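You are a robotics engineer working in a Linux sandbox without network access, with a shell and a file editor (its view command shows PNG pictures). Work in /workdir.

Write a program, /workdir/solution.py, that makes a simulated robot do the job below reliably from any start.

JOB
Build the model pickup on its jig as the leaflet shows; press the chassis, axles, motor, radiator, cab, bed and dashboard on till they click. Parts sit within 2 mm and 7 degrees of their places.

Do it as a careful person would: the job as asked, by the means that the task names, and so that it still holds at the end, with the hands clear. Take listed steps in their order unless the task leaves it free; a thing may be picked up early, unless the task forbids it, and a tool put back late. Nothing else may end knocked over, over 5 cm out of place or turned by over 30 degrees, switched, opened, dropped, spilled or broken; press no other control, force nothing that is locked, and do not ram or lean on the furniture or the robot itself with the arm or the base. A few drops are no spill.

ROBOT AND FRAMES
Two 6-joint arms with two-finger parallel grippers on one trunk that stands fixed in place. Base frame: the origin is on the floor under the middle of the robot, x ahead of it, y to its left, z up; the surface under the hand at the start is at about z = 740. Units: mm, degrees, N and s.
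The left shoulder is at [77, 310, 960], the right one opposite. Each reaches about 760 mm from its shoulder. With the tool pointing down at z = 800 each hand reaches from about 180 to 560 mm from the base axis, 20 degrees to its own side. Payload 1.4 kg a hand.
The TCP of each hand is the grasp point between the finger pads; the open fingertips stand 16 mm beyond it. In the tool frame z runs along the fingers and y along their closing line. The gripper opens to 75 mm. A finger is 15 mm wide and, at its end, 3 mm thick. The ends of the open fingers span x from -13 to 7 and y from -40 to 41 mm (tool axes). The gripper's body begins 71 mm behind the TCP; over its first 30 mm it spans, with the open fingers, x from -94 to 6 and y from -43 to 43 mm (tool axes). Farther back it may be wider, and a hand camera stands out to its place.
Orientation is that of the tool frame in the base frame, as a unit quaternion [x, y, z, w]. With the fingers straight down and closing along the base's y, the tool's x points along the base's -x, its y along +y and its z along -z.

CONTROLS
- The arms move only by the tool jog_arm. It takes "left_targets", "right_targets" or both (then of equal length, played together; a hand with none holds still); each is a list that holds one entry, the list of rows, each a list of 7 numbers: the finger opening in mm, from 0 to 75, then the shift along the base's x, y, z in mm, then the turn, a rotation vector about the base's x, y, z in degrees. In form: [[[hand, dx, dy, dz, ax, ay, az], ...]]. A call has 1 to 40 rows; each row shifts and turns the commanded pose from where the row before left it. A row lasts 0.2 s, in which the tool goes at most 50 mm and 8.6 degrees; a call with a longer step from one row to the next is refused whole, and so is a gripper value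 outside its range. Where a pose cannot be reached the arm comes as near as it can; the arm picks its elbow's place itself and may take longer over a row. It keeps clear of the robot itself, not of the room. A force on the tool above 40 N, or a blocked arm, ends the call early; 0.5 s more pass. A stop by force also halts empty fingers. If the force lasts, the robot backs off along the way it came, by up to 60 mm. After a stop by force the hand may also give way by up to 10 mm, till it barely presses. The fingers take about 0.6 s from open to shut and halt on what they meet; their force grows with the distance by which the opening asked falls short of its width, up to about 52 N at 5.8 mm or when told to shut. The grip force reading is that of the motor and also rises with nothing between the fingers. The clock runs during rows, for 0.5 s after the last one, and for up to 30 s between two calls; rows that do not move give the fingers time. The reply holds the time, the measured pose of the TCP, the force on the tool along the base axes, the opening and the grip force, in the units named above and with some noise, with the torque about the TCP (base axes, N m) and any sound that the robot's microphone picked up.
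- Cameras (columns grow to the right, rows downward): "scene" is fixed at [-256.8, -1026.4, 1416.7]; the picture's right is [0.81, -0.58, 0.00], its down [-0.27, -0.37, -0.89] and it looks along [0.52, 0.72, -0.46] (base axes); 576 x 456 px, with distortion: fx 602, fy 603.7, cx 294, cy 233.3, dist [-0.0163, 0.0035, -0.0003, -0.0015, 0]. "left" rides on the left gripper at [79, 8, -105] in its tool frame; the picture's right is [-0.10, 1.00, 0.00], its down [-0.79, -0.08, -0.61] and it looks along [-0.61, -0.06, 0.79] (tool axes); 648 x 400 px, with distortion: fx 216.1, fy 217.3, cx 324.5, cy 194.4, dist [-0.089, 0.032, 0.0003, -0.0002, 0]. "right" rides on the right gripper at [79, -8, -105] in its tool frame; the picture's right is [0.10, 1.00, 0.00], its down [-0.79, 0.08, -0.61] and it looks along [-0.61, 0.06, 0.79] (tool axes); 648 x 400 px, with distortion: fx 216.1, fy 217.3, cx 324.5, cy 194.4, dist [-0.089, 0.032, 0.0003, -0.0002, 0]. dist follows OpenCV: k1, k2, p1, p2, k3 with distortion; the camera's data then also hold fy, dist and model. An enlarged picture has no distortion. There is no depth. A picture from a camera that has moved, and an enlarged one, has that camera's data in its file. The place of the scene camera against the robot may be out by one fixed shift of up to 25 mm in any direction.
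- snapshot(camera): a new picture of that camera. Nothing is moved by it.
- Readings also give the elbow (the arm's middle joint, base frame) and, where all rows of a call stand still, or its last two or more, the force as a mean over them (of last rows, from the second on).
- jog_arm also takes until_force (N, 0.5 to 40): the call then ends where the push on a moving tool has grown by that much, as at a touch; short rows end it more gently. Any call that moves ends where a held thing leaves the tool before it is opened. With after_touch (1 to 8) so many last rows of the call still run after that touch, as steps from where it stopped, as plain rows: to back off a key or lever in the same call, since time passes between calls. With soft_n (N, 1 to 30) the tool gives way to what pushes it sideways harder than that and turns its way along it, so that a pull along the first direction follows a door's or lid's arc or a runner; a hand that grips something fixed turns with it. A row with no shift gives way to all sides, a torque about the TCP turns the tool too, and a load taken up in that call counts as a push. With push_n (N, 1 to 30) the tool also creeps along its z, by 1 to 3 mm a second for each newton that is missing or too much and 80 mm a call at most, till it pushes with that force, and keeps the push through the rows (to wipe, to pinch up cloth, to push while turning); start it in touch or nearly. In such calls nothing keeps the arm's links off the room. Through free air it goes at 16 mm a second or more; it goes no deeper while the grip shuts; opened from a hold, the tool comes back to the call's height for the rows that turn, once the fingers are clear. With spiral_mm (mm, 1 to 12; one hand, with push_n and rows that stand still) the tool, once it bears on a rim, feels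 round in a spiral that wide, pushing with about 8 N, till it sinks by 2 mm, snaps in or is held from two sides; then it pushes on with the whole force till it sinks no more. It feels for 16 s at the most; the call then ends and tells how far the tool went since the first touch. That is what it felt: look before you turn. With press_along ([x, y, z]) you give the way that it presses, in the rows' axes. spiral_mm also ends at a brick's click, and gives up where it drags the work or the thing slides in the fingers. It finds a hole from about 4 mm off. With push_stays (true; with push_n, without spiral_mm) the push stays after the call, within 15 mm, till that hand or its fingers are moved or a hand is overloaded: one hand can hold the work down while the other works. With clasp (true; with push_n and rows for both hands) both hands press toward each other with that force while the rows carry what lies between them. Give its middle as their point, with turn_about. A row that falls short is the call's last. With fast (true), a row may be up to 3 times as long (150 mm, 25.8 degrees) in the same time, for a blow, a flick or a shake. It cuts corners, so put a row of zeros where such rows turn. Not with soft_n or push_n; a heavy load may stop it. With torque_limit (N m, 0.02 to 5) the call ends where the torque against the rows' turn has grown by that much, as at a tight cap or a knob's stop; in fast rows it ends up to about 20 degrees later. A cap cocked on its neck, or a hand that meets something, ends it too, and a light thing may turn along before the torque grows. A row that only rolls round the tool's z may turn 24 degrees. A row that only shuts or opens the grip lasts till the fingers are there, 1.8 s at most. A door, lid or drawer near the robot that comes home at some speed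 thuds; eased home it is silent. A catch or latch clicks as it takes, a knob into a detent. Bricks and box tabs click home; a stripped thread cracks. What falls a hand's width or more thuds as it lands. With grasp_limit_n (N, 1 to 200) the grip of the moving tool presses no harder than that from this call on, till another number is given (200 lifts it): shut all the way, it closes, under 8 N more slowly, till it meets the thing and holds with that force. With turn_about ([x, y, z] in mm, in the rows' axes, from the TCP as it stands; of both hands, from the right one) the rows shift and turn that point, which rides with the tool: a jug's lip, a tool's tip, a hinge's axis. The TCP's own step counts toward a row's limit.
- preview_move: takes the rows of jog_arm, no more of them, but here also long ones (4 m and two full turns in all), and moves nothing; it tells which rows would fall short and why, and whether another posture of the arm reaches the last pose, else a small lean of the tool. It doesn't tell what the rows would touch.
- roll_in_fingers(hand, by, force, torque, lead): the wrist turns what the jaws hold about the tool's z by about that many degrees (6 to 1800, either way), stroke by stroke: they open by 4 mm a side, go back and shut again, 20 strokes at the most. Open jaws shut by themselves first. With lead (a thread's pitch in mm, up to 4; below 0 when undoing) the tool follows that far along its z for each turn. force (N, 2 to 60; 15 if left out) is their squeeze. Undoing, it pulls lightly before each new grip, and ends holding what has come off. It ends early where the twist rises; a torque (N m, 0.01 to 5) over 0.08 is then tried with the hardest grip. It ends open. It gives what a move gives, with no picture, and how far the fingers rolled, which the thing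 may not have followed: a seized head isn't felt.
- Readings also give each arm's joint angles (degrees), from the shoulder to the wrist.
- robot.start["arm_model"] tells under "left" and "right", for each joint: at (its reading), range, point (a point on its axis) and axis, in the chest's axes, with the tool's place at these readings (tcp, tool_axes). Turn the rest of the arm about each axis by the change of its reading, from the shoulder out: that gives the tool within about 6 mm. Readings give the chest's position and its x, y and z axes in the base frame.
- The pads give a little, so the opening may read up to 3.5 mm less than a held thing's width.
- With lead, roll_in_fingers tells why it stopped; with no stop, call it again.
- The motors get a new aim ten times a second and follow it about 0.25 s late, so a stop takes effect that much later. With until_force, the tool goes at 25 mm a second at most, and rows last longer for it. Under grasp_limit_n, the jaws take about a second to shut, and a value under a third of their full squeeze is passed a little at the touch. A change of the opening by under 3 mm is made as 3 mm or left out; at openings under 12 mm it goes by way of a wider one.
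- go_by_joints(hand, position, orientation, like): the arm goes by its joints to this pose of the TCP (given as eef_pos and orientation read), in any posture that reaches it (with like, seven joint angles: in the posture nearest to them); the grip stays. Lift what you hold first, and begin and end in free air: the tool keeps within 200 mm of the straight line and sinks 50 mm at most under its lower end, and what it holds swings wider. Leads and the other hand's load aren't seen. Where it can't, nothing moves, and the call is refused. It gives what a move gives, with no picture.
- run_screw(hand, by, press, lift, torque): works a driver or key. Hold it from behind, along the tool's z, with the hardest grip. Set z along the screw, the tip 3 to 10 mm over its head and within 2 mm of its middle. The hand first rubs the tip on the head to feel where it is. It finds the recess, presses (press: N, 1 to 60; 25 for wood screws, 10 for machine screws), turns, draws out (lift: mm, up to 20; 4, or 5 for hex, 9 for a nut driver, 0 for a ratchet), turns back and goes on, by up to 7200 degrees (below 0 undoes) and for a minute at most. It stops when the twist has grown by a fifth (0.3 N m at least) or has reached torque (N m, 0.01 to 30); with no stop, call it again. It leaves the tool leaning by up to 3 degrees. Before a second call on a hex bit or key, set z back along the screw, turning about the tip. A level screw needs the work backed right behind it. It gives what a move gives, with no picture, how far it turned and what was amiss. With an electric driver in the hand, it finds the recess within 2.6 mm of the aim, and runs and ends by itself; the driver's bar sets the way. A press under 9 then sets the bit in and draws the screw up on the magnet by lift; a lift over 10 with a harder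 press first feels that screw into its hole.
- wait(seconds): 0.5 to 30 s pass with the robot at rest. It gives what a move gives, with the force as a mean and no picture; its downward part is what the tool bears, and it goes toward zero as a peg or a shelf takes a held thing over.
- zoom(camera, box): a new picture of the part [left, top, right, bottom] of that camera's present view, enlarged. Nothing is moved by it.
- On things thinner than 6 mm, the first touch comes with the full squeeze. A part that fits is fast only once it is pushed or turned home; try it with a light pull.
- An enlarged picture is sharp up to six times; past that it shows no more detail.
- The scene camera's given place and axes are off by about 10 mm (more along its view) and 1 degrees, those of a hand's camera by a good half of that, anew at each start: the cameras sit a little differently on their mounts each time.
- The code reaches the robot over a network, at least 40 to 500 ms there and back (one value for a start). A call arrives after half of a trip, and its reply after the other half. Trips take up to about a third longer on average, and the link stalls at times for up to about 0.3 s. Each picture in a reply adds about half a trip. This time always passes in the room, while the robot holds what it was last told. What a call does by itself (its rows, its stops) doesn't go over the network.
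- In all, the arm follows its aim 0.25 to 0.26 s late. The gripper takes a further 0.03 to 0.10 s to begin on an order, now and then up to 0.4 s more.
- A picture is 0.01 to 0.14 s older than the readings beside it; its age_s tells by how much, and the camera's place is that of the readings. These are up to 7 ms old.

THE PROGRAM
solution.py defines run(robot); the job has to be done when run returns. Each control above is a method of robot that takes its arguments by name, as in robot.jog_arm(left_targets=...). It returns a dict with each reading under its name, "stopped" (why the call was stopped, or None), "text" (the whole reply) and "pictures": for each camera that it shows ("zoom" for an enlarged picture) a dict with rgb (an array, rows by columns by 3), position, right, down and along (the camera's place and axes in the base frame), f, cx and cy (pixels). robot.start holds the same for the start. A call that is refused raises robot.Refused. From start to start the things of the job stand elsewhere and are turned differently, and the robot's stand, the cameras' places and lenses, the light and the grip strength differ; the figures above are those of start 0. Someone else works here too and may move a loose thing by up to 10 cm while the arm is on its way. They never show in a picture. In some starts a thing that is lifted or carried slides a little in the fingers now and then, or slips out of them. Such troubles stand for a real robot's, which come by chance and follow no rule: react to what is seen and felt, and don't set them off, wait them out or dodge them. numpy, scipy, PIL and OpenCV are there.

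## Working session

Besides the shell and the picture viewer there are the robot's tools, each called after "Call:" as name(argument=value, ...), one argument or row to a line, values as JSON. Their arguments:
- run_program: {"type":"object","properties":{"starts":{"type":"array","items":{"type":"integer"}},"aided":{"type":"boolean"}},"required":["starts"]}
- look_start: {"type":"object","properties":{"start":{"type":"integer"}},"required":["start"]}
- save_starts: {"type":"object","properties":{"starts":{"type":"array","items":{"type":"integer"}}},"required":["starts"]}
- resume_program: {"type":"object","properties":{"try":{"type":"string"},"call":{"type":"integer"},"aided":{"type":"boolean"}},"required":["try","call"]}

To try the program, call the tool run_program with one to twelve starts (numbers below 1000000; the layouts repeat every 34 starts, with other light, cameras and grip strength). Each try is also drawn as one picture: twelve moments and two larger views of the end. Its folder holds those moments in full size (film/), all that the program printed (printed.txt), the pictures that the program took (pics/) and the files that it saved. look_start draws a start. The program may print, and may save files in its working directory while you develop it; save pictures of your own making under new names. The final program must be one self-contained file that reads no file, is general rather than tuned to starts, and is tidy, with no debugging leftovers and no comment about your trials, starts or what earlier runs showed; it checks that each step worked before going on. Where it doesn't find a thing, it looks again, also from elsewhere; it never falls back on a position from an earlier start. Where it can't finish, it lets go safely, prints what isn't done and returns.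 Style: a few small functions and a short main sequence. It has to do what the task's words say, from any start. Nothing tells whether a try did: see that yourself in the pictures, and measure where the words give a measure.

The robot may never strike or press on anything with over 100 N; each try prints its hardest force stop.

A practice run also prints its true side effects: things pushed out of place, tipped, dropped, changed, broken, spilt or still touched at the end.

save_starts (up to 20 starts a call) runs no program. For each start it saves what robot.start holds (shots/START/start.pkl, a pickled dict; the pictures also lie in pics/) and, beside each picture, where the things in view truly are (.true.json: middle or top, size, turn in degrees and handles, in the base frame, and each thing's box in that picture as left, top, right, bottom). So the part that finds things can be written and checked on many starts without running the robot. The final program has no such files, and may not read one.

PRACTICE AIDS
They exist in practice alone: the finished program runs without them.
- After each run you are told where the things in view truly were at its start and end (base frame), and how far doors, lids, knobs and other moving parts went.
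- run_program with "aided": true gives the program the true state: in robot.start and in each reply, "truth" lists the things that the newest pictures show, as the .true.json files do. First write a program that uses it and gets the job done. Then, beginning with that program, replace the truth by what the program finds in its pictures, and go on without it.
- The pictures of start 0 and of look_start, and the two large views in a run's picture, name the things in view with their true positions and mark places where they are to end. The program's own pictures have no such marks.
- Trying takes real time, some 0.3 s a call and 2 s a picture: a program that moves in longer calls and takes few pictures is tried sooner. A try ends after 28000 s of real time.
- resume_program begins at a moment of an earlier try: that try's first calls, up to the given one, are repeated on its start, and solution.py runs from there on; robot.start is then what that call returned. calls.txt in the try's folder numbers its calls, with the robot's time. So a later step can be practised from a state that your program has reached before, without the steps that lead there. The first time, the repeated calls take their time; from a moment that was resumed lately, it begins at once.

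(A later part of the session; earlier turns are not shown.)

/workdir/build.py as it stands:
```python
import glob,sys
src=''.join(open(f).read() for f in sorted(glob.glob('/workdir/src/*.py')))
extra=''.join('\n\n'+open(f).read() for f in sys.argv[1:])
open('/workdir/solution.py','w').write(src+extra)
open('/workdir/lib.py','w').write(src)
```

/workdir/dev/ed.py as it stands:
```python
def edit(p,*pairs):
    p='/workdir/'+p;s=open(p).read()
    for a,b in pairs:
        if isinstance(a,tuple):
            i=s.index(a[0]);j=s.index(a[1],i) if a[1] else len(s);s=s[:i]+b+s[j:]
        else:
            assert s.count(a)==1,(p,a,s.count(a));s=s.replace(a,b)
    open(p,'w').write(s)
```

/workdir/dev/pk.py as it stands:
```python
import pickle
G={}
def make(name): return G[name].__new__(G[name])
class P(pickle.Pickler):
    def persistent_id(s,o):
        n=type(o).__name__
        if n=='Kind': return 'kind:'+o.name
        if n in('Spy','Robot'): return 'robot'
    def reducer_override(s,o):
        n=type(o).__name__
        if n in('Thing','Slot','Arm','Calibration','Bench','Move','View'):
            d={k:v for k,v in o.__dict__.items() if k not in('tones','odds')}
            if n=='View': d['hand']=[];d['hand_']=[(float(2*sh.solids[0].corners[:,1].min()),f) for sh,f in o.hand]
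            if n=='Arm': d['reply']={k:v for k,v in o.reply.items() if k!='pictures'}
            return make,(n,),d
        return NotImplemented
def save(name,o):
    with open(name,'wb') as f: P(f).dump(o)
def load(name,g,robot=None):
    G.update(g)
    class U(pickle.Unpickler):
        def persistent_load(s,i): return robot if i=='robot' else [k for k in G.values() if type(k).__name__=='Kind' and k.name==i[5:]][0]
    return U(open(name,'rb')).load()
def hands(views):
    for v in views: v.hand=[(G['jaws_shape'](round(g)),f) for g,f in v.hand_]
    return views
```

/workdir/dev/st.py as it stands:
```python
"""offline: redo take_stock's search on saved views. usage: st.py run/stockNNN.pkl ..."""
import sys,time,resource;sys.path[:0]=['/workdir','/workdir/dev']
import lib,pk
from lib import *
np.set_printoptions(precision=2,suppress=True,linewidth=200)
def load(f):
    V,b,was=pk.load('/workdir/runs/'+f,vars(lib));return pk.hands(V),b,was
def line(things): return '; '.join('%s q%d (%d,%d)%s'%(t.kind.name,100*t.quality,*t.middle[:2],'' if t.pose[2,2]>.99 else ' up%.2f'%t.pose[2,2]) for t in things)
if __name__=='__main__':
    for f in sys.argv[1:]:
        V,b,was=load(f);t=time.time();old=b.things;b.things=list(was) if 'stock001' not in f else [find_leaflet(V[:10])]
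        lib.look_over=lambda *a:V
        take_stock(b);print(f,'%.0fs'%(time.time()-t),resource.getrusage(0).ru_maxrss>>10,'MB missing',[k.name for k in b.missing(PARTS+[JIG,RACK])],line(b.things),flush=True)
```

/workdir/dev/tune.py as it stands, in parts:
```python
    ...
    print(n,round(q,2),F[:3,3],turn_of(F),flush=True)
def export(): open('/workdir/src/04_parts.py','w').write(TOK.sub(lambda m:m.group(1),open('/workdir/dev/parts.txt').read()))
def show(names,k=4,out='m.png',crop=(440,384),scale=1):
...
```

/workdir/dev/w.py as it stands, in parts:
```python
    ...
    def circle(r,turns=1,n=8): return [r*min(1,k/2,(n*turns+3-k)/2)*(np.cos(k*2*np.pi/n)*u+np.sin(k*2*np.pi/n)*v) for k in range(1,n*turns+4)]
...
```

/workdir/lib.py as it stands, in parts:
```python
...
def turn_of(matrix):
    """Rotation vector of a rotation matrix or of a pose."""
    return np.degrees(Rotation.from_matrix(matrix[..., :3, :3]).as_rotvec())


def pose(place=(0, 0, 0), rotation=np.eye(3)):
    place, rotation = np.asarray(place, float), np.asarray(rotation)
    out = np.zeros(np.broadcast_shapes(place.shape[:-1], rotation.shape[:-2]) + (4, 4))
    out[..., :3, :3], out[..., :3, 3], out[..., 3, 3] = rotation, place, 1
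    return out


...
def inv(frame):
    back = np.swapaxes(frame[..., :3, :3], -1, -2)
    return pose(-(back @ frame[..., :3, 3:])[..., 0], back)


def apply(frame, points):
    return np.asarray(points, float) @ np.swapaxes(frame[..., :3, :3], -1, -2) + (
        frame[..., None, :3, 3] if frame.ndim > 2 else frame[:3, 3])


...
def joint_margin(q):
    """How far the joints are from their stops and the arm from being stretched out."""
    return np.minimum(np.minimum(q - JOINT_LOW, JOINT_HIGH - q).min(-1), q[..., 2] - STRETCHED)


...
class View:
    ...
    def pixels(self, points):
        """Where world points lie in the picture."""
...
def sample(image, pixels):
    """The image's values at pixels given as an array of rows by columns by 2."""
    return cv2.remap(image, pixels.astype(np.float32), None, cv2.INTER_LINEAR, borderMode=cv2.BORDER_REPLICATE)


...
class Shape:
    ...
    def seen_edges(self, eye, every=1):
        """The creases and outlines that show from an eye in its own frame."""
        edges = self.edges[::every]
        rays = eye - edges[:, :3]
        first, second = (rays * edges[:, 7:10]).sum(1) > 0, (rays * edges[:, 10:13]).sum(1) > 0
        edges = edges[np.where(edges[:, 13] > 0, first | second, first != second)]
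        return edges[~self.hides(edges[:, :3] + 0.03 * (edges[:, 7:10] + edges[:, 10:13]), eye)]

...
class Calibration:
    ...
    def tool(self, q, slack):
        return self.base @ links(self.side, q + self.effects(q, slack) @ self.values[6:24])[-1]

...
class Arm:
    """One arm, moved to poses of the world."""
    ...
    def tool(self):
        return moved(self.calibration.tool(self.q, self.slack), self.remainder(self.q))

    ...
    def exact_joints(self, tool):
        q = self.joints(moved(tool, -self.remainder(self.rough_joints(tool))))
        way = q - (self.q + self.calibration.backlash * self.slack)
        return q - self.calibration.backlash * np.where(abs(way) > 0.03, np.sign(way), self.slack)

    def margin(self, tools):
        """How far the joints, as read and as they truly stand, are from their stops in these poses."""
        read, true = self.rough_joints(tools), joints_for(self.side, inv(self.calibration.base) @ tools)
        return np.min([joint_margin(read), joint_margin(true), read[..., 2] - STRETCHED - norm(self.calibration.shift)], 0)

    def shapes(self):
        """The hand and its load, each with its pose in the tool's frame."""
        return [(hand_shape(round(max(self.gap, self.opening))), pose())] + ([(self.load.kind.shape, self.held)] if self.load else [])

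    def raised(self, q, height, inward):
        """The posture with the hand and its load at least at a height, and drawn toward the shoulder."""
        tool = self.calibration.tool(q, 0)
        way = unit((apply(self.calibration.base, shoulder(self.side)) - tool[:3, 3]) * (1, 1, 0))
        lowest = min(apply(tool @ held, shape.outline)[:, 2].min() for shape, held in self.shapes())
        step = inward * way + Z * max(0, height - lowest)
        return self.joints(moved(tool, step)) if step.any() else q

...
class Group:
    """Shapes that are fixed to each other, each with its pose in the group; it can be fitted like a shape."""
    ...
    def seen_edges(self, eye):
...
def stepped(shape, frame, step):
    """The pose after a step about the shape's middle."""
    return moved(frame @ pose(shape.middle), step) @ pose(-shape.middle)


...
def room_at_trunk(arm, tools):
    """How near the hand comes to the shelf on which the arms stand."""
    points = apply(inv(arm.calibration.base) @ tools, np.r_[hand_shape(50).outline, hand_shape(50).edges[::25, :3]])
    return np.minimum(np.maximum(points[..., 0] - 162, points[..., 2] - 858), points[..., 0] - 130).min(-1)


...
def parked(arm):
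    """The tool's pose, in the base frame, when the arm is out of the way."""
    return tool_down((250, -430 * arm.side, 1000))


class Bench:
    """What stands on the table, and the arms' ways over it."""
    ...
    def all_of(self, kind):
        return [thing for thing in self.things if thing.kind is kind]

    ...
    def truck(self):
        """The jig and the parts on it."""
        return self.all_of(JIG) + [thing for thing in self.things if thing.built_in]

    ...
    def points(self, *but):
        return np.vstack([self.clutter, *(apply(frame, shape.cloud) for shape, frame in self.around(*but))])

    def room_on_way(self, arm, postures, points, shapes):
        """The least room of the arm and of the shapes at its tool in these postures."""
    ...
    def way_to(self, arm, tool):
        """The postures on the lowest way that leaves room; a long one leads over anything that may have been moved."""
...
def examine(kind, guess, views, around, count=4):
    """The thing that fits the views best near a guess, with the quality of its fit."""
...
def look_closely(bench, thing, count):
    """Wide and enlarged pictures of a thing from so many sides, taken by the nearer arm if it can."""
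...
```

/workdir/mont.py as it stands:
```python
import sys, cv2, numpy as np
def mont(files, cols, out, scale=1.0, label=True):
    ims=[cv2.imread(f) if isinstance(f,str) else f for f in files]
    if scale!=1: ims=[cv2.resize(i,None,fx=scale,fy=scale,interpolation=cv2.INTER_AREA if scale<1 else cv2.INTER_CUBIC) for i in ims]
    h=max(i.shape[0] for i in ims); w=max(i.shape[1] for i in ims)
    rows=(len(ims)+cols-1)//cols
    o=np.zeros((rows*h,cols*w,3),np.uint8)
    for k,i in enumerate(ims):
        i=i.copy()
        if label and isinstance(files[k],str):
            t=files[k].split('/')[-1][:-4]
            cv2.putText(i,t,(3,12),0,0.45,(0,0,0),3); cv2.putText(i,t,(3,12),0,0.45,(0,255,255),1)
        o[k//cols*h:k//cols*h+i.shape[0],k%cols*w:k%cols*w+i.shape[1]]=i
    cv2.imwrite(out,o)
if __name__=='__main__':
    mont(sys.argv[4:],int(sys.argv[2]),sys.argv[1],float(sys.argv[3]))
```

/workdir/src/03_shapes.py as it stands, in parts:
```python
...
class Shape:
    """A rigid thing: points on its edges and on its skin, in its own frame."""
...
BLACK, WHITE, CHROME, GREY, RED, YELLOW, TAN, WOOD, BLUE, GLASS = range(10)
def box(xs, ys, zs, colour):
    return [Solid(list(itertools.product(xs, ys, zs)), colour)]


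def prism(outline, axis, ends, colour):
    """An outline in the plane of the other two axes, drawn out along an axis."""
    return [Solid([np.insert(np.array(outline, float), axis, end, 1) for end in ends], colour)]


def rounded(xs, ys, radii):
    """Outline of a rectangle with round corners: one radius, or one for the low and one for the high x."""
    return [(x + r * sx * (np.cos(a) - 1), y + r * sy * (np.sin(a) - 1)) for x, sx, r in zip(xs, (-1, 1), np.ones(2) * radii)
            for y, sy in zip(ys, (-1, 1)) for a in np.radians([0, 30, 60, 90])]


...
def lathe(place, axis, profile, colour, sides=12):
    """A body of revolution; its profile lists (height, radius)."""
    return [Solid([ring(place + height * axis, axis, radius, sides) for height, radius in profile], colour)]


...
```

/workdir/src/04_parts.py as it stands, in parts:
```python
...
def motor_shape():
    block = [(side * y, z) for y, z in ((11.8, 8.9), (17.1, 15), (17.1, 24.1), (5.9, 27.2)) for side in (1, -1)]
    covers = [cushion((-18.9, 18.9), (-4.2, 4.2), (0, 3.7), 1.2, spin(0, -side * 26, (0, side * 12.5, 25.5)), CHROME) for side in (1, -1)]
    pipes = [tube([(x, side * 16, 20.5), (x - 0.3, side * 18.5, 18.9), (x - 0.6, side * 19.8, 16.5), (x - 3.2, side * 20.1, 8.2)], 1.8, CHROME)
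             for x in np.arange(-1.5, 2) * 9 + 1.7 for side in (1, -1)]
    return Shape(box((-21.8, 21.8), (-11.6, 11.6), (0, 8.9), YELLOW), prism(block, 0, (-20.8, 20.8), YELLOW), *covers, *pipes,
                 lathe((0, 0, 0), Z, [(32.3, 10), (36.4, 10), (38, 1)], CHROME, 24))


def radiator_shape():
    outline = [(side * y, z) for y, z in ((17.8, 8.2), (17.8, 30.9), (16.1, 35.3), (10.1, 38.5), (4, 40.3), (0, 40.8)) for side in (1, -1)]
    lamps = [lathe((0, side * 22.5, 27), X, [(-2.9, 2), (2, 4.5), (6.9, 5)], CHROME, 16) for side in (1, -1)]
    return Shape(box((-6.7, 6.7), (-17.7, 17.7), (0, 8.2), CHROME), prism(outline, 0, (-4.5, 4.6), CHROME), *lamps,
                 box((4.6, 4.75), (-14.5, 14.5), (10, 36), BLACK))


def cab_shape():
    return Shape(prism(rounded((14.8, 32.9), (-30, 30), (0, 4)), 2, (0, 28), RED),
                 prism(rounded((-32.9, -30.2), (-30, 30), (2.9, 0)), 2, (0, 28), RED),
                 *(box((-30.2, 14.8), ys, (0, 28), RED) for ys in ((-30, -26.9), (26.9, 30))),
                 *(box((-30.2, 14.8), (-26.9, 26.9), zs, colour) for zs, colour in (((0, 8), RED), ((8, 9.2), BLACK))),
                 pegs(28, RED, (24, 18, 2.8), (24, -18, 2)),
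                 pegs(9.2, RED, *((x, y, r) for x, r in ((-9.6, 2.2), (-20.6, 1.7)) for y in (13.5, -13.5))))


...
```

View /tmp/a.png

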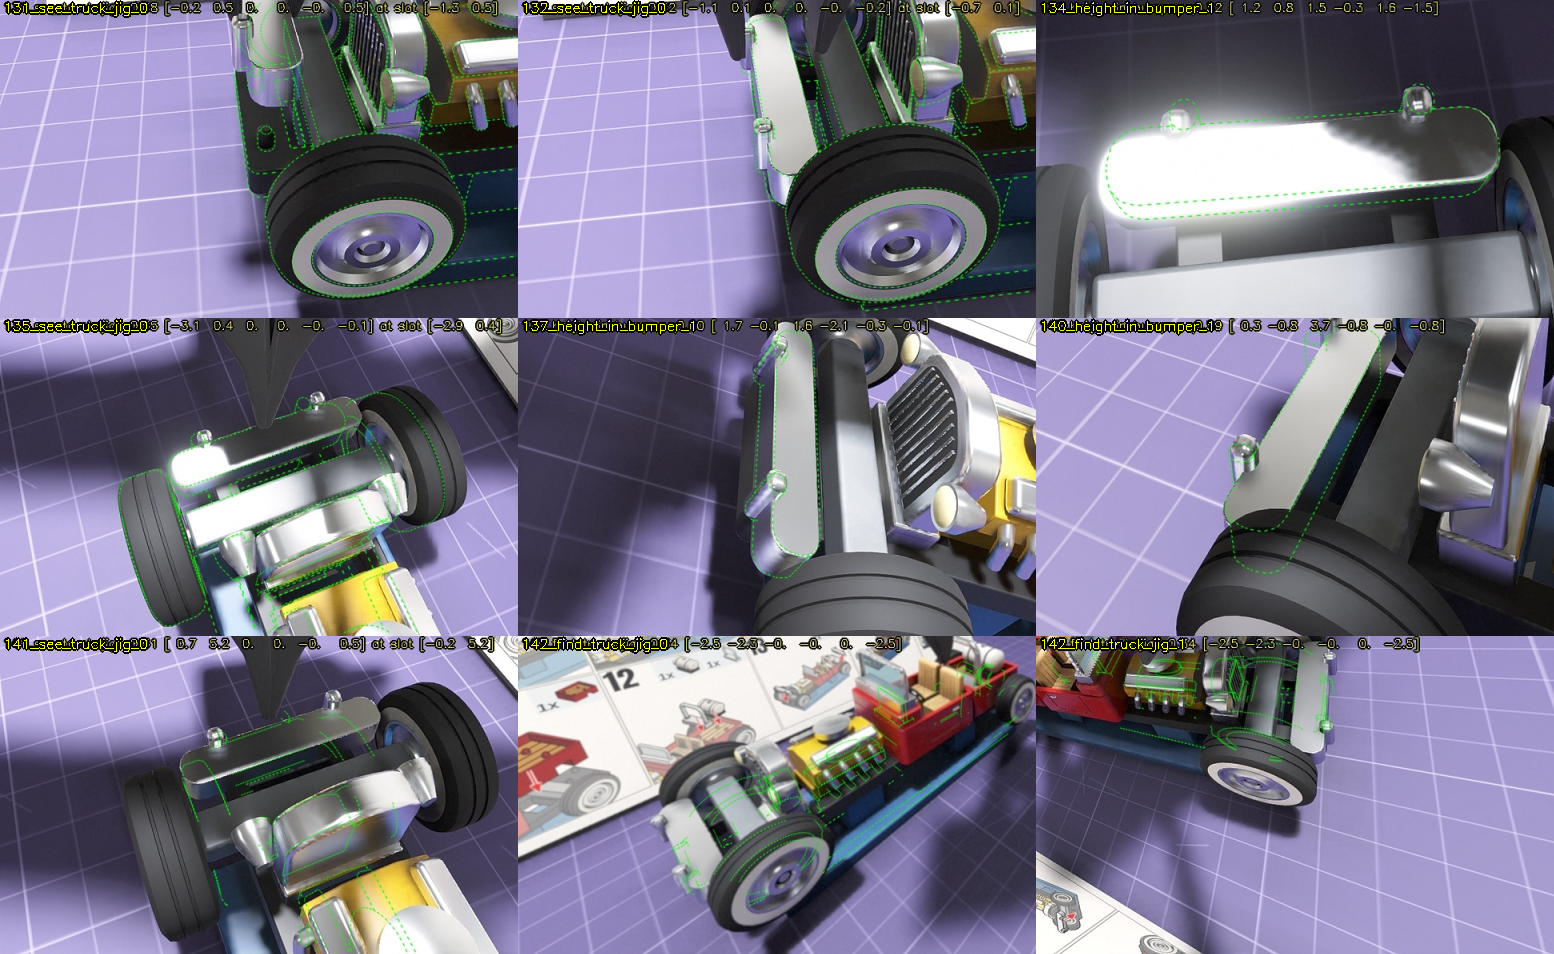

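```bash
cd /workdir && cat > dev/gr.py <<'E'
"""grid overlay on saved fit views + truck at checkpoint. usage: gr.py RUN sNNNN n n ..."""
import sys,glob;sys.path[:0]=['/workdir','/workdir/dev']
from st import *
from mont import mont
def draw(v,things):
    a=(255*(v.rgb[...,::-1]/255)**.7).astype(np.uint8).copy()
    G=np.array([(x,y,0.) for x in range(0,541,20) for y in range(-360,361,20)]);G=G[apply(inv(v.camera),G)[:,2]>10]
    for q in v.pixels(G):
        if abs(q).max()<2000: cv2.circle(a,tuple((q*8).astype(int).tolist()),24,(0,0,255),1,cv2.LINE_AA,3)
    if things:
        g=Group([(t.kind.shape,t.pose) for t in things])
        for q in v.pixels(g.seen_edges(v.camera[:3,3])[:,:3]):
            if abs(q).max()<2000: cv2.circle(a,tuple((q*8).astype(int).tolist()),7,(0,255,0),-1,cv2.LINE_AA,3)
    return a[::-1,::-1].copy()
if __name__=='__main__':
    b=pk.load('runs/%s/%s.pkl'%(sys.argv[1],sys.argv[2]),vars(lib))[0];ims=[];print(b.truck[0].pose[:3,3],turn_of(b.truck[0].pose))
    for n in sys.argv[3:]:
        V=pk.load(glob.glob('runs/%s/o/%03d_*.pkl'%(sys.argv[1],int(n)))[0],vars(lib))[0];ims+=[draw(v,b.truck) for v in V[:2]];print(n,[(v.sure,v.camera[:3,3]) for v in V[:2]])
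    mont(ims,3,'/tmp/a.png',0.8)
E
ls runs/040_start38/s1[01]*; python dev/gr.py 040_start38 s1076 131 135 138 141 142
```

```text
runs/040_start38/s1030.pkl
runs/040_start38/s1035.pkl
runs/040_start38/s1073.pkl
runs/040_start38/s1076.pkl
runs/040_start38/s1120.pkl
runs/040_start38/s1176.pkl
[215.36  -0.05   0.07] [-0.02 -0.01 89.68]
131 [(True, array([ 91.97, 132.57, 170.55]))]
135 [(True, array([183.53,  62.38, 210.72]))]
138 [(True, array([181.94,  64.31, 211.27]))]
141 [(True, array([173.51,  41.71, 196.36]))]
142 [(True, array([ 27.44, 117.82, 205.67])), (True, array([335.34, 131.87, 220.62]))]
```

View /tmp/a.png

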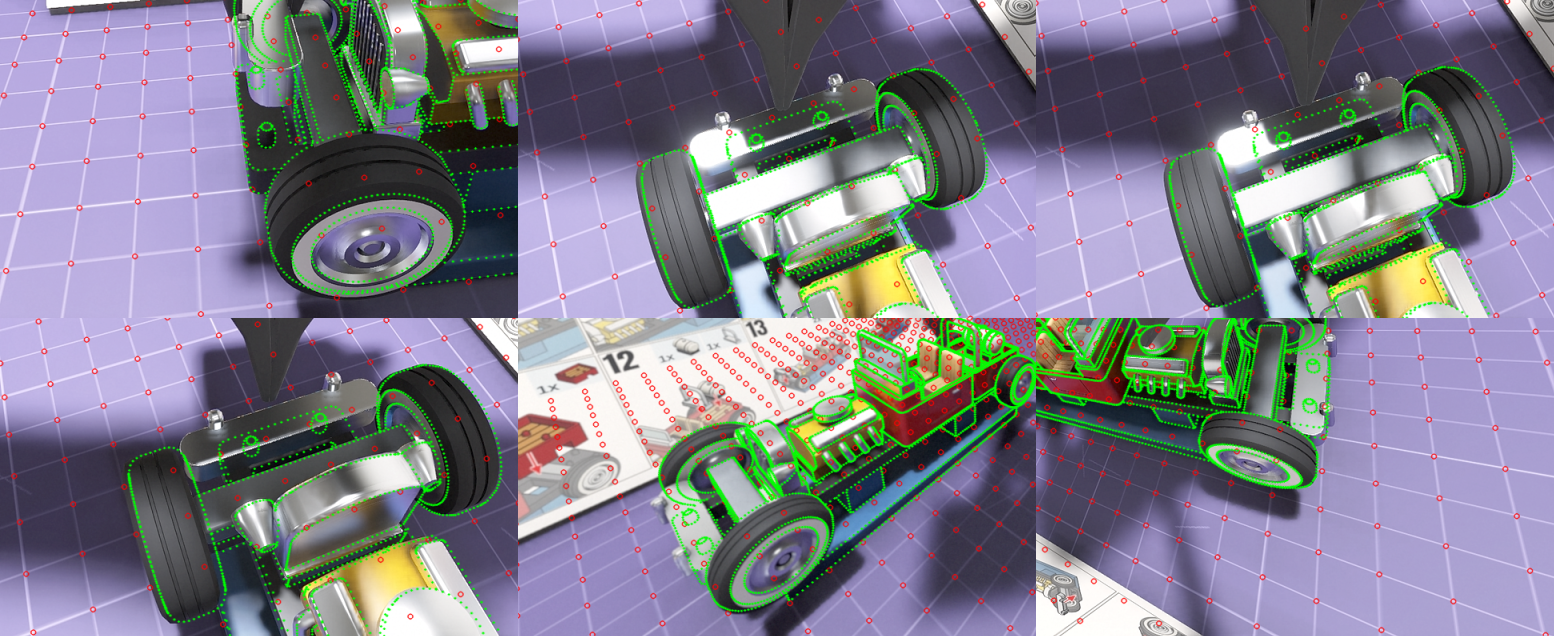

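```bash
cd /workdir && sed -n 3,14p runs/040_start44/log.txt | cut -c1-200; cat > dev/fw.py <<'E'
import sys,glob;sys.path[:0]=['/workdir','/workdir/dev']
from st import *
b,slots,*_=pk.load('runs/%s/%s.pkl'%(sys.argv[1],sys.argv[2]),vars(lib))
print(np.linalg.det(b.truck[0].pose))
for a in b.arms:
    print(a.name,'q',a.q.round(0),'tool',a.tool[:3,3].round(0),'margin',joint_margin(a.q).round(1),a.margin(a.tool).round(1),'room',b.room_on_way(a,a.q[None],b.points(),a.shapes()),'trunk',room_at_trunk(a,a.tool[None]),'open',a.opening)
    goal=a.exact_joints(a.calibration.base@parked(a))
    for h,i in b.LIFTS:
        stops=[a.q,*(a.raised(q,h,i) for q in (a.q,goal)),goal]
        P=np.vstack([np.linspace(x, y, int(abs(y - x).max() / 2.5) + 2) for x, y in zip(stops, stops[1:])])
        print('   ',h,i,joint_margin(P).min().round(1),np.round(b.room_on_way(a,P,b.points(),a.shapes()),1),room_at_trunk(a,a.calibration.tool(P,0)).min().round(1))
E
python dev/fw.py 040_start44 s0179; python dev/fw.py 040_start48 s0571;
```

```text
  inspect 1 jig True q0.75 [215.6   0.2  18.9] up1.00 [ 0.5  0.1  0.1 -0.1 -0.3 -0.1] 4 views 16s 
jig [215.6   0.2   0. ] [-0.  0. 90.]
STEP 0 chassis call 158 clock 216 real 157
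  inspect 2 chassis True q0.77 [44.3 50.5  8.4] up1.00 [-0.1  0.2  0.8  0.   0.  -0. ] 2 views 7s 
  plan chassis right w43.6 o[14, 14] 90/0>90/0 last m47,24 1.0s
    fit 3 pick q0.20 [-0.2  0.2  0.1 -0.2  0.   0.4] 
  MISHAP 172 it is no longer where it was ['carry', 'pick']
  MISHAP 176 the arm has no free way ['locate', 'inspect', 'look_closely', 'go_and_look', 'travel', '<genexpr>', 'way_to']
  MISHAP 179 the arm has no free way ['locate', 'inspect', 'look_closely', 'go_and_look', 'travel', '<genexpr>', 'way_to']
  MISHAP 187 the arm has no free way ['locate', 'inspect', 'look_closely', 'go_and_look', 'travel', '<genexpr>', 'way_to']
  MISHAP 195 the arm has no free way ['locate', 'inspect', 'look_closely', 'go_and_look', 'travel', '<genexpr>', 'way_to']
  MISHAP 203 the arm has no free way ['locate', 'inspect', 'look_closely', 'go_and_look', 'travel', '<genexpr>', 'way_to']
1.0
right q [ 57.  20.  98.  66.  90. -73.] tool [ 29.  61. 159.] margin 21.6 21.7 room 15.0 trunk [34.21] open 75
    -99 0 4.6 15.0 15.6
    50 0 4.6 15.0 15.6
    80 0 4.6 15.0 15.6
    115 0 4.6 15.0 15.6
    150 0 4.6 15.0 15.6
    50 40 4.2 -17.3 -17.3
    115 50 3.9 -25.5 -25.5
    150 100 1.0 -66.6 -66.6
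    200 150 -3.9 -107.8 -107.8
left q [-31.  -4. 103.  77.  90. -32.] tool [ 12. 520. 253.] margin 11.3 8.3 room 15.0 trunk [17.15] open 75
    -99 0 11.2 15.0 15.7
    50 0 11.2 15.0 15.7
    80 0 11.2 15.0 15.7
    115 0 11.2 15.0 15.7
    150 0 11.2 15.0 15.7
    50 40 9.8 -17.3 -17.3
    115 50 9.2 -25.5 -25.5
    150 100 5.2 -66.6 -66.6
    200 150 -1.0 -107.8 -107.8
1.0000000000475446
right q [-30.  -4. 103.  77.  91. -29.] tool [  62. -488.  255.] margin 10.6 7.9 room 15.0 trunk [16.81] open 75
    -99 0 10.6 15.0 15.7
    50 0 10.6 15.0 15.7
    80 0 10.6 15.0 15.7
    115 0 10.6 15.0 15.7
    150 0 10.6 15.0 15.7
    50 40 9.3 -17.2 -17.2
    115 50 8.7 -25.5 -25.5
    150 100 4.7 -66.6 -66.6
    200 150 -1.4 -107.7 -107.7
left q [ 12.  -3. 146.  37.  89.  86.] tool [ 56. 155.  77.] margin 28.7 28.8 room 15.0 trunk [29.97] open 75
    -99 0 9.2 15.0 15.7
    50 0 9.2 15.0 15.7
    80 0 9.2 15.0 15.7
    115 0 9.2 15.0 15.7
    150 0 9.2 15.0 15.7
    50 40 8.1 -17.1 -17.1
    115 50 7.6 -26.0 -26.0
    150 100 3.9 -75.3 -75.3
    200 150 -4.9 -122.8 -122.8
```

```bash
cd /workdir && cat > dev/fw.py <<'E'
import sys,glob;sys.path[:0]=['/workdir','/workdir/dev']
from st import *
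b,slots,*_=pk.load('runs/%s/%s.pkl'%(sys.argv[1],sys.argv[2]),vars(lib))
def travel(s,a,tool,alone=False):
    goal=a.exact_joints(tool)
    try: b.way_to(a,tool)
    except Mishap:
      print(a.name,a.q.round(0),goal.round(0),a.tool[:3,3],tool[:3,3])
      for h,i in b.LIFTS:
        stops=[a.q,*(a.raised(q,h,i) for q in (a.q,goal)),goal]
        P=np.vstack([np.linspace(x, y, int(abs(y - x).max() / 2.5) + 2) for x, y in zip(stops, stops[1:])])
        print('   ',h,i,joint_margin(P).min().round(1),np.round(b.room_on_way(a,P,b.points(),a.shapes()),1),room_at_trunk(a,a.calibration.tool(P,0)).min().round(1))
      raise SystemExit
    a.q=goal
Bench.travel=travel;Arm.look=lambda a:type('V',(),dict(camera=a.tool@a.calibration.mount));lib.close_up=lambda *a:None;Arm.grip=lambda *a:None
look_closely(b,b.all_of(getattr(lib,sys.argv[3]))[0],2)
E
python dev/fw.py 040_start44 s0179 CHASSIS; python dev/fw.py 040_start48 s0571 RADIATOR; tail -4 runs/040_start44/log.txt | cut -c1-200;  grep -B3 "MISHAP 811" runs/040_start38/log.txt | cut -c1-200
```

```text
left [ 13.  -3. 147.  36.  89.  86.] [ 23. -11. 151.  27.  61. -65.] [ 55.53 153.36  75.4 ] [ 47.23 122.09  84.07]
    -99 0 23.9 -35.6 -35.6
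    50 0 23.9 -35.6 -35.6
    80 0 23.9 -35.3 -35.3
    115 0 23.9 -34.4 -34.4
    150 0 23.9 -33.6 -33.6
    50 40 17.2 -70.2 -70.2
    115 50 23.9 -77.7 -77.7
    150 100 13.9 -120.1 -120.1
    200 150 -11.7 -162.5 -162.5
  inspect 88 dashboard True q0.68 [  12.8 -159.2    8.6] up1.00 [-0.1  0.2  0.5  0.9  0.7  0.1] 2 views 12s 
  plan dashboard right w57.2 o[14, 14] 106/1>90/0 last m24,15 0.9s
  MISHAP 940 the arm has no free way ['carry', 'pick', 'travel', '<genexpr>', 'way_to']
GIVE UP
STEP 11 seat call 804 clock 1249 real 753
  inspect 83 seat True q0.61 [ 2.6 28.2 16.1] up1.00 [-1.4  0.3 -1.   0.1  2.1  1.8] 2 views 8s 
  plan seat right w6.8 o[14, 14] -40/16>-2/15 last m32,35 0.1s
  MISHAP 811 the arm has no free way ['carry', 'pick', 'travel', '<genexpr>', 'way_to']
```

```bash
cd /workdir && awk '/^STEP 8 radiator/{f=1} f' runs/040_start51/log.txt | grep -v "NONE" | head -12 | cut -c1-200; ls runs/040_start51/o/*inspect_radiator*jpg | head -3; ls runs/040_start51/s0[4-6]*; grep -B4 -A3 "MISHAP 703" runs/040_start41/log.txt | cut -c1-200; awk '/^STEP 8 radiator/{f=1} f' runs/040_start38/log.txt | head -40 | cut -c1-170
```

```text
STEP 8 radiator call 484 clock 592 real 398
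  inspect 50 radiator True q0.62 [187.5 146.6   7.2] up0.00 [-0.3  0.5  0.3 -0.2 -0.2  0. ] 2 views 9s 
  inspect 51 bumper True q0.77 [146.8 182.3   7.9] up1.00 [ 0.1  0.3 -0.  -0.  -0.3 -0.1] 2 views 12s 
  plan bumper left w11.6 o[14, 14] -86/10>-30/10 last m50,56 1.4s
    fit 52 pick q0.71 [ 0.1 -0.2  0.1 -0.1  0.2 -0.1] 
    creep pick 4 [-0.5 -0.1 -0.8] True
    fit 53 see_load q0.70 [ 0.3  0.3 -0.2  0.1  0.1  0.2] 
    picked 534 gap 11.2 held [ 0.5  0.3 -0.8  0.1  0.3 -0.2]
    fit 54 see_load q0.67 [-0.3  0.2 -1.7  0.2  0.4 -0.2] 
    creep set_down 1 [-0.7  1.2  0.4] True
  inspect 55 radiator True q0.61 [187.5 146.7   7.2] up0.00 [-0.1  0.1 -0.1 -0.2 -0.1  0.1] 2 views 13s 
  inspect 56 bumper True q0.73 [253.2 211.1   8.2] up1.00 [ 0.2  0.2  0.1  0.3 -0.2  0.3] 2 views 11s 
runs/040_start51/o/050_inspect_radiator_0.jpg
runs/040_start51/o/050_inspect_radiator_1.jpg
runs/040_start51/o/055_inspect_radiator_0.jpg
runs/040_start51/s0442.pkl
runs/040_start51/s0445.pkl
runs/040_start51/s0484.pkl
runs/040_start51/s0543.pkl
runs/040_start51/s0593.pkl
runs/040_start51/s0642.pkl
runs/040_start51/s0692.pkl
    creep set_down 1 [-0.1 -0.1  0.3] True
  inspect 64 radiator True q0.49 [ 40.9 -43.8  21.2] up1.00 [  -2.4    0.6    0.8    0.9   -1.1 -173.9] 2 views 6s 
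  plan radiator right w9.1 o[14, 5] 67/40>0/40 last m42,28 0.2s
    fit 65 pick q0.36 [ 0.1 -0.2  0.   0.1  0.4 -0.2] 
  MISHAP 703 it is no longer where it was ['carry', 'pick']
  inspect 66 radiator True q0.49 [ 40.9 -43.5  20.5] up1.00 [ -0.5   0.6  -0.7  -0.4   1.2 179.9] 2 views 7s 
  plan radiator left w9.1 o[14, 5] -114/30>0/30 last m45,38 0.1s
    fit 67 pick q0.65 [ 0.6 -0.5  0.1 -0.2 -0.3 -0.4] 
STEP 8 radiator call 580 clock 890 real 530
  inspect 56 radiator True q0.78 [ 77.7 184.8   7.2] up0.00 [-0.1  0.5  0.4  0.2  0.4 -0.4] 2 views 9s 
  plan radiator right w35.6 o[14, 14] 108/50>-120/30 regrip [  28.  -213.5] m43,27 5.1s
    fit 57 pick q0.57 [-0.2 -0.1  0.   0.2 -0.   0.1] 
    creep pick 4 [-0.  -0.2 -0.8] True
    fit 58 see_load q0.60 [-0.5  0.1 -0.  -0.7 -0.2  0. ] 
    picked 610 gap 35.3 held [ 0.6  0.5 -0.4 -0.   1.   0. ]
    fit 59 see_load q0.54 [-0.1 -0.3 -0.8  0.6 -0.4 -0.1] 
    creep set_down 3 [0.7 0.3 1.1] True
  inspect 60 radiator False q0.78 [  31.1 -209.8   20.4] up1.00 [0. 0. 0. 0. 0. 0.] 2 views 7s 
  stock 62 look_around 14s missing [] clutter 1987 radiator q57 (-6,-258) up0.95
  inspect 62 radiator True q0.54 [  -6.5 -258.4   19.1] up0.95 [-0.3  0.2 -0.4 -0.6  0.3  0.4] 2 views 8s 
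  plan radiator right w9.1 o[14, 14] -31/11>60/10 regrip [  30.2 -210.1] m33,47 4.5s
    fit 63 pick q0.60 [ 0.1 -0.3  0.1  0.1  0.1 -0.2] 
    creep pick 2 [-0.3  0.2 -0.2] True
    fit 64 see_load q0.58 [-0.   0.   0.2  0.6 -0.3 -0.9] 
    picked 677 gap 8.9 held [-0.7 -0.2 -0.7 -0.6 -0.5  0.9]
    fit 65 see_load q0.54 [-0.2 -0.3  0.2 -0.8  0.3  0.2] 
    creep set_down 1 [ 0.1 -0.2  0.2] True
  inspect 66 radiator True q0.54 [  30.1 -208.5   20.5] up1.00 [-0.8  1.1  0.1  0.7  0.7  1.2] 2 views 5s 
  plan radiator right w9.1 o[14, 5] 60/20>0/20 last m35,17 0.4s
    fit 67 pick q0.56 [ 0.2 -0.1 -0.  -0.  -0.3 -0.4] 
    creep pick 2 [-0.6  0.5 -0.7] True
    fit 68 see_load q0.57 [ 0.2  0.4  0.5  0.5  0.2 -0.3] 
    picked 701 gap 9.0 held [-0.6 -0.1 -1.3 -0.3 -0.3  0.4]
    fit 69 see_load q0.56 [-0.6  0.1  0.8 -0.  -0.3 -0.2] 
    fit 70 see_truck q0.69 [-0.1 -0.   0.   0.  -0.   0.3] at slot [-0.6 -0. ] 
    creep enter 1 [-0.1  0.4  1.8] True
    creep enter 6 [0.1 0.5 2.2] True
    push enter 719 F0:4.3/1(-0.4,0.0) F7:2.3/7(-1.5,-0.3) F10:2.4/9(-1.9,-0.6) F15:1.3/15*(-2.3,-0.9)
STEP 9 cab call 721 clock 1115 real 648
  inspect 71 cab True q0.74 [ 267.5 -235.8   17.2] up1.00 [ 0.5 -0.1  0.1 -0.4 -0.1 -0.1] 2 views 7s 
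  plan cab right w60.0 o[14, 14] -62/10>90/10 last m21,24 2.2s
    fit 72 pick q0.71 [ 0.2 -0.5 -0.   0.1 -0.1  0.1] 
    creep pick 2 [-0.4 -0.8 -0. ] True
    fit 73 see_load q0.66 [ 0.3  0.6  0.   0.   0.  -0.1] 
    picked 738 gap 59.5 held [ 0.6  0.5 -0.1  0.   0.   0.1]
    fit 74 see_load q0.64 [ 0.1 -0.3  0.  -0.3 -0.1 -0. ] 
    fit 75 see_truck q0.61 [-0.3 -0.1  0.  -0.  -0.  -0.3] at slot [-0.4 -0.1] 
    creep enter 2 [-0.4  0.5 -1.1] True
```

```bash
cd /workdir/runs && python ../mont.py /tmp/a.png 3 0.8 040_start51/o/050_*.jpg 040_start38/o/056_*_0.jpg 040_start41/o/064_*.jpg 040_start41/o/065_*.jpg 040_start41/o/066_*.jpg 040_start38/o/066_*_0.jpg
```

```text
(no output)
```

View /tmp/a.png

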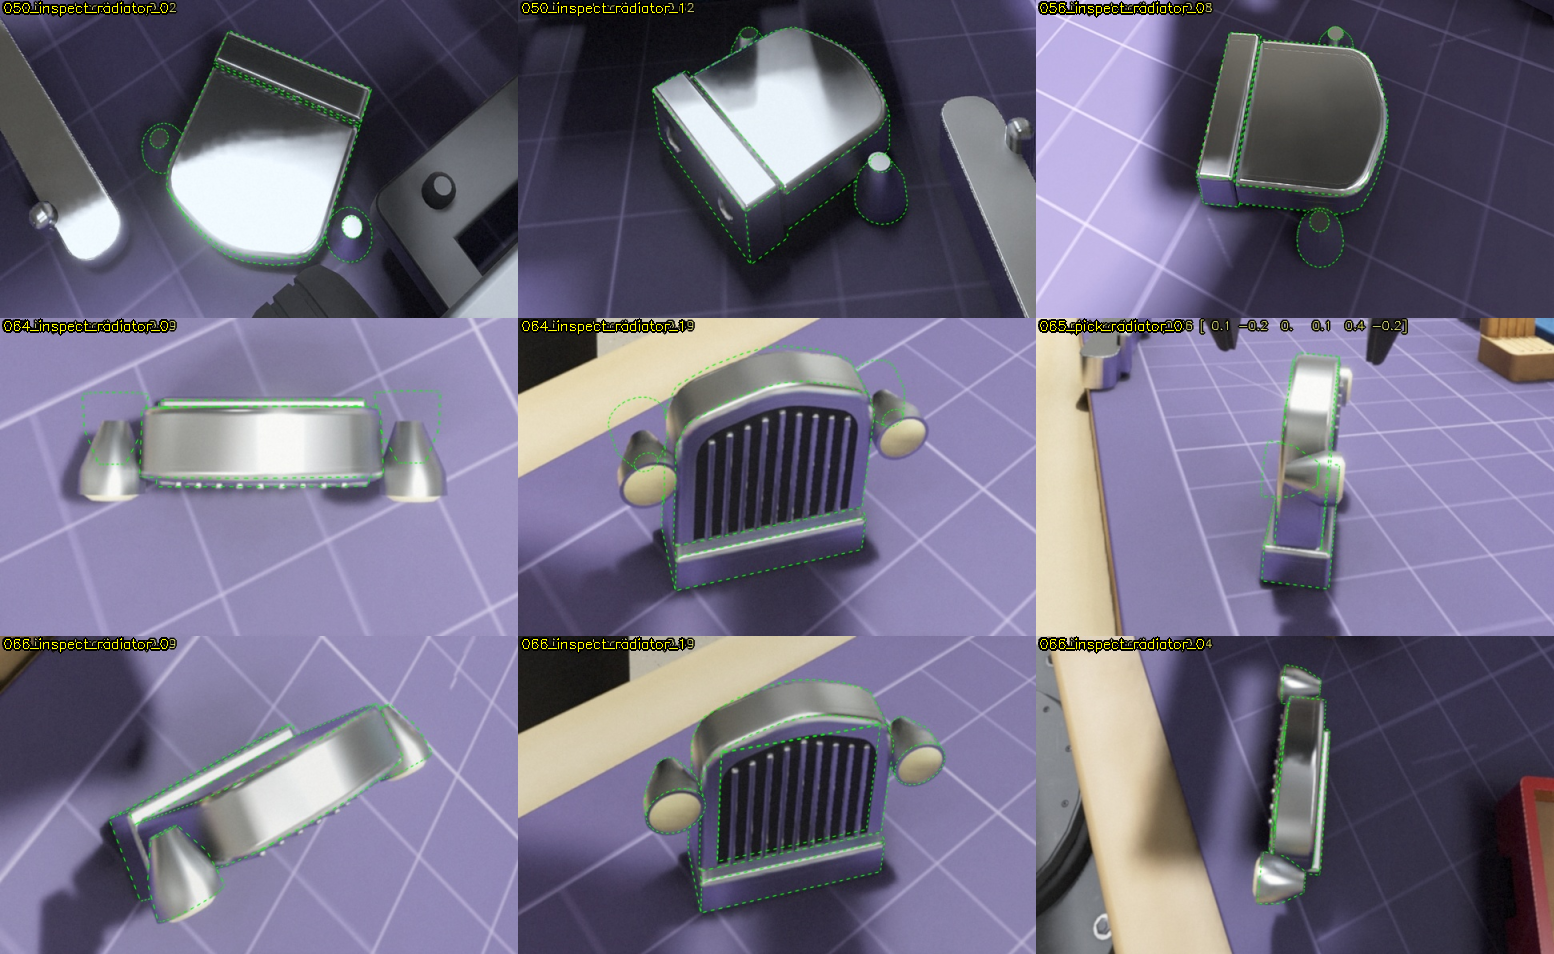

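```bash
cd /workdir
cat > dev/flip.py <<'E'
"""margins between the chosen pose and its 180-degree flip over saved inspections"""
import sys,glob,collections;sys.path[:0]=['/workdir','/workdir/dev']
from st import *
R=collections.defaultdict(list)
for f in sorted(f for r in sys.argv[1].split(',') for f in glob.glob('runs/%s*/o/*inspect_*.pkl'%r)):
    if len(sys.argv)>2 and not any(n in f for n in sys.argv[2:]): continue
    _,fr,(V,things,i,was)=pk.load(f,vars(lib));t=things[i];pk.hands(V)
    if len(t.kind.turns)>1 or t.quality<.4: continue
    ar=[(o.kind.shape,o.pose) for o in things if o is not t]
    e=[examine(t.kind,stepped(t.kind.shape,t.pose,np.r_[0,0,0,a*Z]),V,ar,2) for a in (0,180)]
    if e[0].quality>.42: R[t.kind.name].append('%s/%s:%d-%d'%(f[14:16],f.split('/')[-1][:3],100*e[0].quality,100*e[1].quality))
for k,v in R.items(): print(k,' '.join(v[:16]))
E
export OMP_NUM_THREADS=1 OPENBLAS_NUM_THREADS=1; time python dev/flip.py 040
```

```text
jig 38/001:71-63 40/001:75-66 41/001:65-56 44/001:78-68 48/001:76-71 51/001:75-67
chassis 38/002:70-48 40/002:75-51 40/016:78-51 40/036:78-49 41/002:77-51 44/002:76-52 44/004:81-55 48/002:79-53 51/002:78-51
motor 38/051:75-66 41/051:74-63 41/055:72-65 44/050:68-62 48/045:66-60 51/045:75-68
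radiator 38/056:77-31 38/062:53-26 38/066:53-51 41/060:72-31 41/064:49-51 41/066:49-47 44/055:70-29 44/059:62-27 44/064:48-46 51/050:61-25 51/055:61-26 51/060:60-24 51/065:61-26 51/070:62-25 51/075:60-24 51/080:61-25
cab 38/071:73-47 41/071:75-46 41/075:72-43 44/069:84-45
seat 38/076:77-43 38/083:60-32 38/084:65-37 41/080:72-35 41/084:67-32 41/091:60-34 44/074:74-34 44/081:64-29
dashboard 38/091:64-28 41/098:59-12 44/088:68-18
bed 38/104:65-55
bumper 38/123:76-61 38/127:75-60 51/051:77-63 51/056:73-59 51/061:71-57 51/066:72-57 51/071:72-57 51/076:71-57 51/081:73-58 51/086:72-58 51/091:71-56 51/096:72-57 51/101:73-60 51/106:73-58 51/111:73-59 51/116:72-58
real	0m12.888s
user	0m12.024s
sys	0m0.516s
```

```bash
cd /workdir && cat > dev/rect.py <<'E'
"""rectified plane of a part from saved inspections: rect.py 'axis,value' file..."""
import sys,glob;sys.path[:0]=['/workdir','/workdir/dev']
from st import *
from mont import mont
ims=[]
for a in sys.argv[1:]:
    if '/' not in a: ax,val,u0,u1,v0,v1=eval(a);continue
    _,fr,(V,things,i,was)=pk.load(glob.glob('runs/%s_*.pkl'%a.replace('/','/o/'))[0],vars(lib));t=things[i]
    for v in V[len(V)//2:]:
        if apply(inv(t.pose),v.camera[:3,3])[ax]*np.sign(val)<50: continue
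        S=12;U,W=np.meshgrid(np.arange(u0,u1,1/S),np.arange(v1,v0,-1/S));P=np.insert(np.dstack([U,W]),ax,val,2)
        im=sample((255*(v.rgb[...,::-1]/255)**.7).astype(np.uint8),v.pixels(apply(t.pose,P)))
        for u in range(u0,u1,5): cv2.line(im,((u-u0)*S,0),((u-u0)*S,10),(0,255,255));cv2.putText(im,str(u),((u-u0)*S,22),0,.35,(0,255,255))
        for w in range(v0,v1,5): cv2.line(im,(0,(v1-w)*S),(10,(v1-w)*S),(0,255,255));cv2.putText(im,str(w),(12,(v1-w)*S),0,.35,(0,255,255))
        ims.append(im)
mont(ims,2,'/tmp/a.png')
E
python dev/rect.py 0,5.2,-30,30,0,45 040_start41/066 040_start44/064 040_start44/059 040_start38/062
```

```text
(no output)
```

View /tmp/a.png

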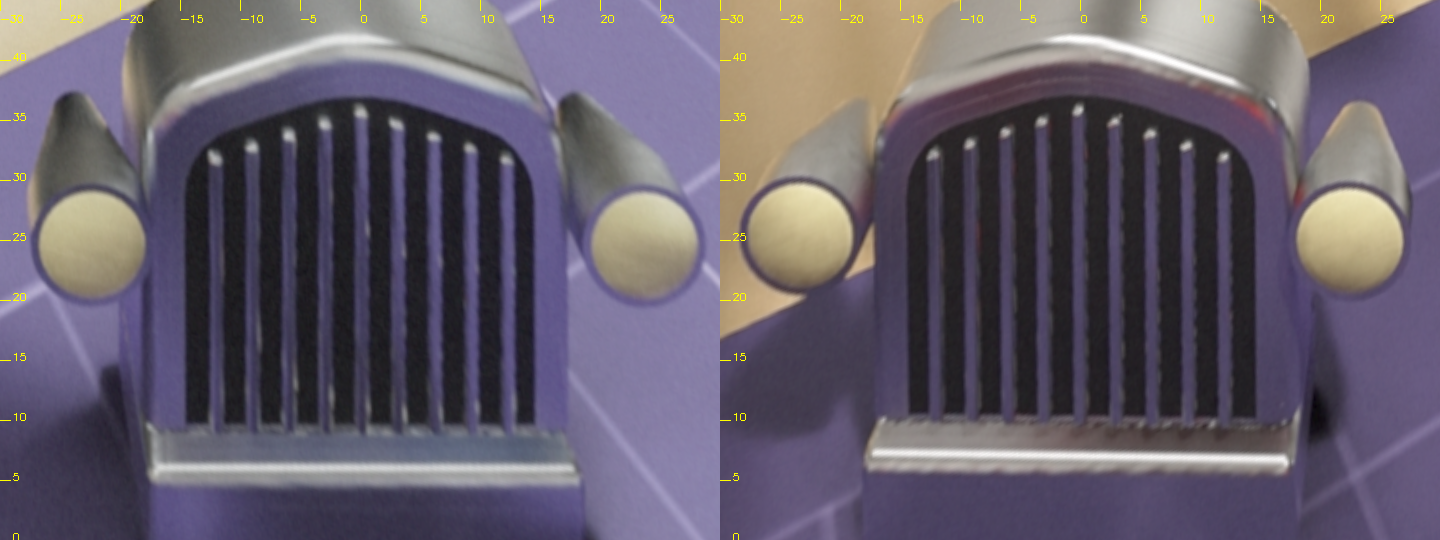

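```bash
cd /workdir && cat > /tmp/e.py <<'E'
import sys;sys.path.insert(0,'/workdir/dev')
from ed import edit
edit('src/04_parts.py',(('def radiator_shape','def cab_shape'),'''def radiator_shape():
    shell = mirrored((17.8, 8.2), (17.8, 30.9), (16.1, 35.3), (10.1, 38.5), (4, 40.3), (0, 40.8))
    grille = mirrored((14.6, 9.8), (14.6, 30.5), (13.1, 33.5), (6.5, 35.9), (0, 37.3))
    lamps = [lathe((0, side * 22.5, 27), X, profile, colour, 16) for side in (1, -1)
             for profile, colour in (([(-2.9, 2), (2, 4.5), (6.9, 5)], CHROME), ([(6.9, 4.3), (7.1, 4.3)], WOOD))]
    return Shape(box((-6.7, 6.7), (-17.7, 17.7), (0, 8.2), CHROME), prism(shell, 0, (-4.5, 4.6), CHROME), *lamps,
                 prism(grille, 0, (4.6, 4.75), BLACK))


'''),("    block = [(side * y, z) for y, z in ((11.8, 8.9), (17.1, 15), (17.1, 24.1), (5.9, 27.2)) for side in (1, -1)]","    block = mirrored((11.8, 8.9), (17.1, 15), (17.1, 24.1), (5.9, 27.2))"))
edit('src/03_shapes.py',("def rounded(xs",'''def mirrored(*corners):
    """An outline from the corners of its one half."""
    return [(side * y, z) for y, z in corners for side in (1, -1)]


def rounded(xs'''))
E
python /tmp/e.py; python build.py dev/h.py;  export OMP_NUM_THREADS=1 OPENBLAS_NUM_THREADS=1; python dev/flip.py 040 radiator; grep -h -B3 -A2 "creep.*False" runs/040_start{38,41}/log.txt | cut -c1-170; head -5 runs/040_start41/calls.txt
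```

```text
radiator 38/056:77-30 38/062:54-24 38/066:63-49 41/060:72-31 41/064:47-54 41/066:52-47 44/055:70-29 44/059:62-26 44/064:56-45 51/050:62-25 51/055:61-25 51/060:60-24 51/065:61-26 51/070:62-25 51/075:61-24 51/080:61-24
    picked 561 gap 41.1 held [ 0.6  0.2 -0.3  0.1  0.2 -0.1]
    fit 54 see_load q0.75 [ 0.5 -0.1 -0.2  0.  -0.  -0.1] 
    fit 55 see_truck q0.79 [-0.3 -0.2  0.  -0.  -0.   0.3] at slot [-0.6 -0.2] 
    creep enter 2 [-2.9  2.1 -7. ] False
    creep enter 3 [-0.2 -0.2  0.4] True
    push enter 578 F0:4.5/-0(0.2,-0.3) F7:1.0/6(-1.6,0.1) F10:0.6/11(-1.8,0.2) F15:-0.1/15(-3.0,1.1) F20:-2.1/22*(-4.8,2.6)
--
    picked 178 gap 42.6 held [-1.2  0.2 -0.   0.2  0.1  0.1]
    fit 5 see_load q0.59 [-0.   0.4 -0.1 -0.1 -0.  -0. ] 
    fit 6 see_truck q0.62 [ 0.   0.2  0.   0.  -0.  -0.2] at slot [0.  0.2] 
    creep enter 1 [-2.2 -0.9 -7.4] False
    creep enter 6 [-1.7 -0.8 -2.4] True
    push enter 203 F0:5.1/1(-2.2,-0.7) F7:5.2/8(-2.1,-2.0) F7:5.2/8(-1.9,-2.1) F7:5.1/8(-2.1,-1.7)
--
    picked 1007 gap 57.5 held [-0.5  0.4 -1.4  0.4  0.7  0.1]
    fit 101 see_load q0.60 [ 0.1 -0.2 -0.7  2.3  0.1  0.3] 
    fit 102 see_truck q0.70 [ 0.6 -0.7 -0.  -0.  -0.   0.2] at slot [ 0.6 -0.7] 
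    creep enter 1 [-3.7  1.8 -6.2] False
    creep enter 6 [-0.4  0.   0.9] True
    push enter 1026 F0:3.1/0(-0.3,-0.6) F7:-0.4/6(-1.0,-2.0) F10:-1.5/11(-1.0,-2.4) F15:-1.9/15(-1.8,-2.9) F20:-3.8/19*(-2.8,-3.6)
1 2.6 s jog_arm
2 3.6 s go_by_joints
3 4.9 s jog_arm
4 5.8 s go_by_joints
5 8.1 s jog_arm
```

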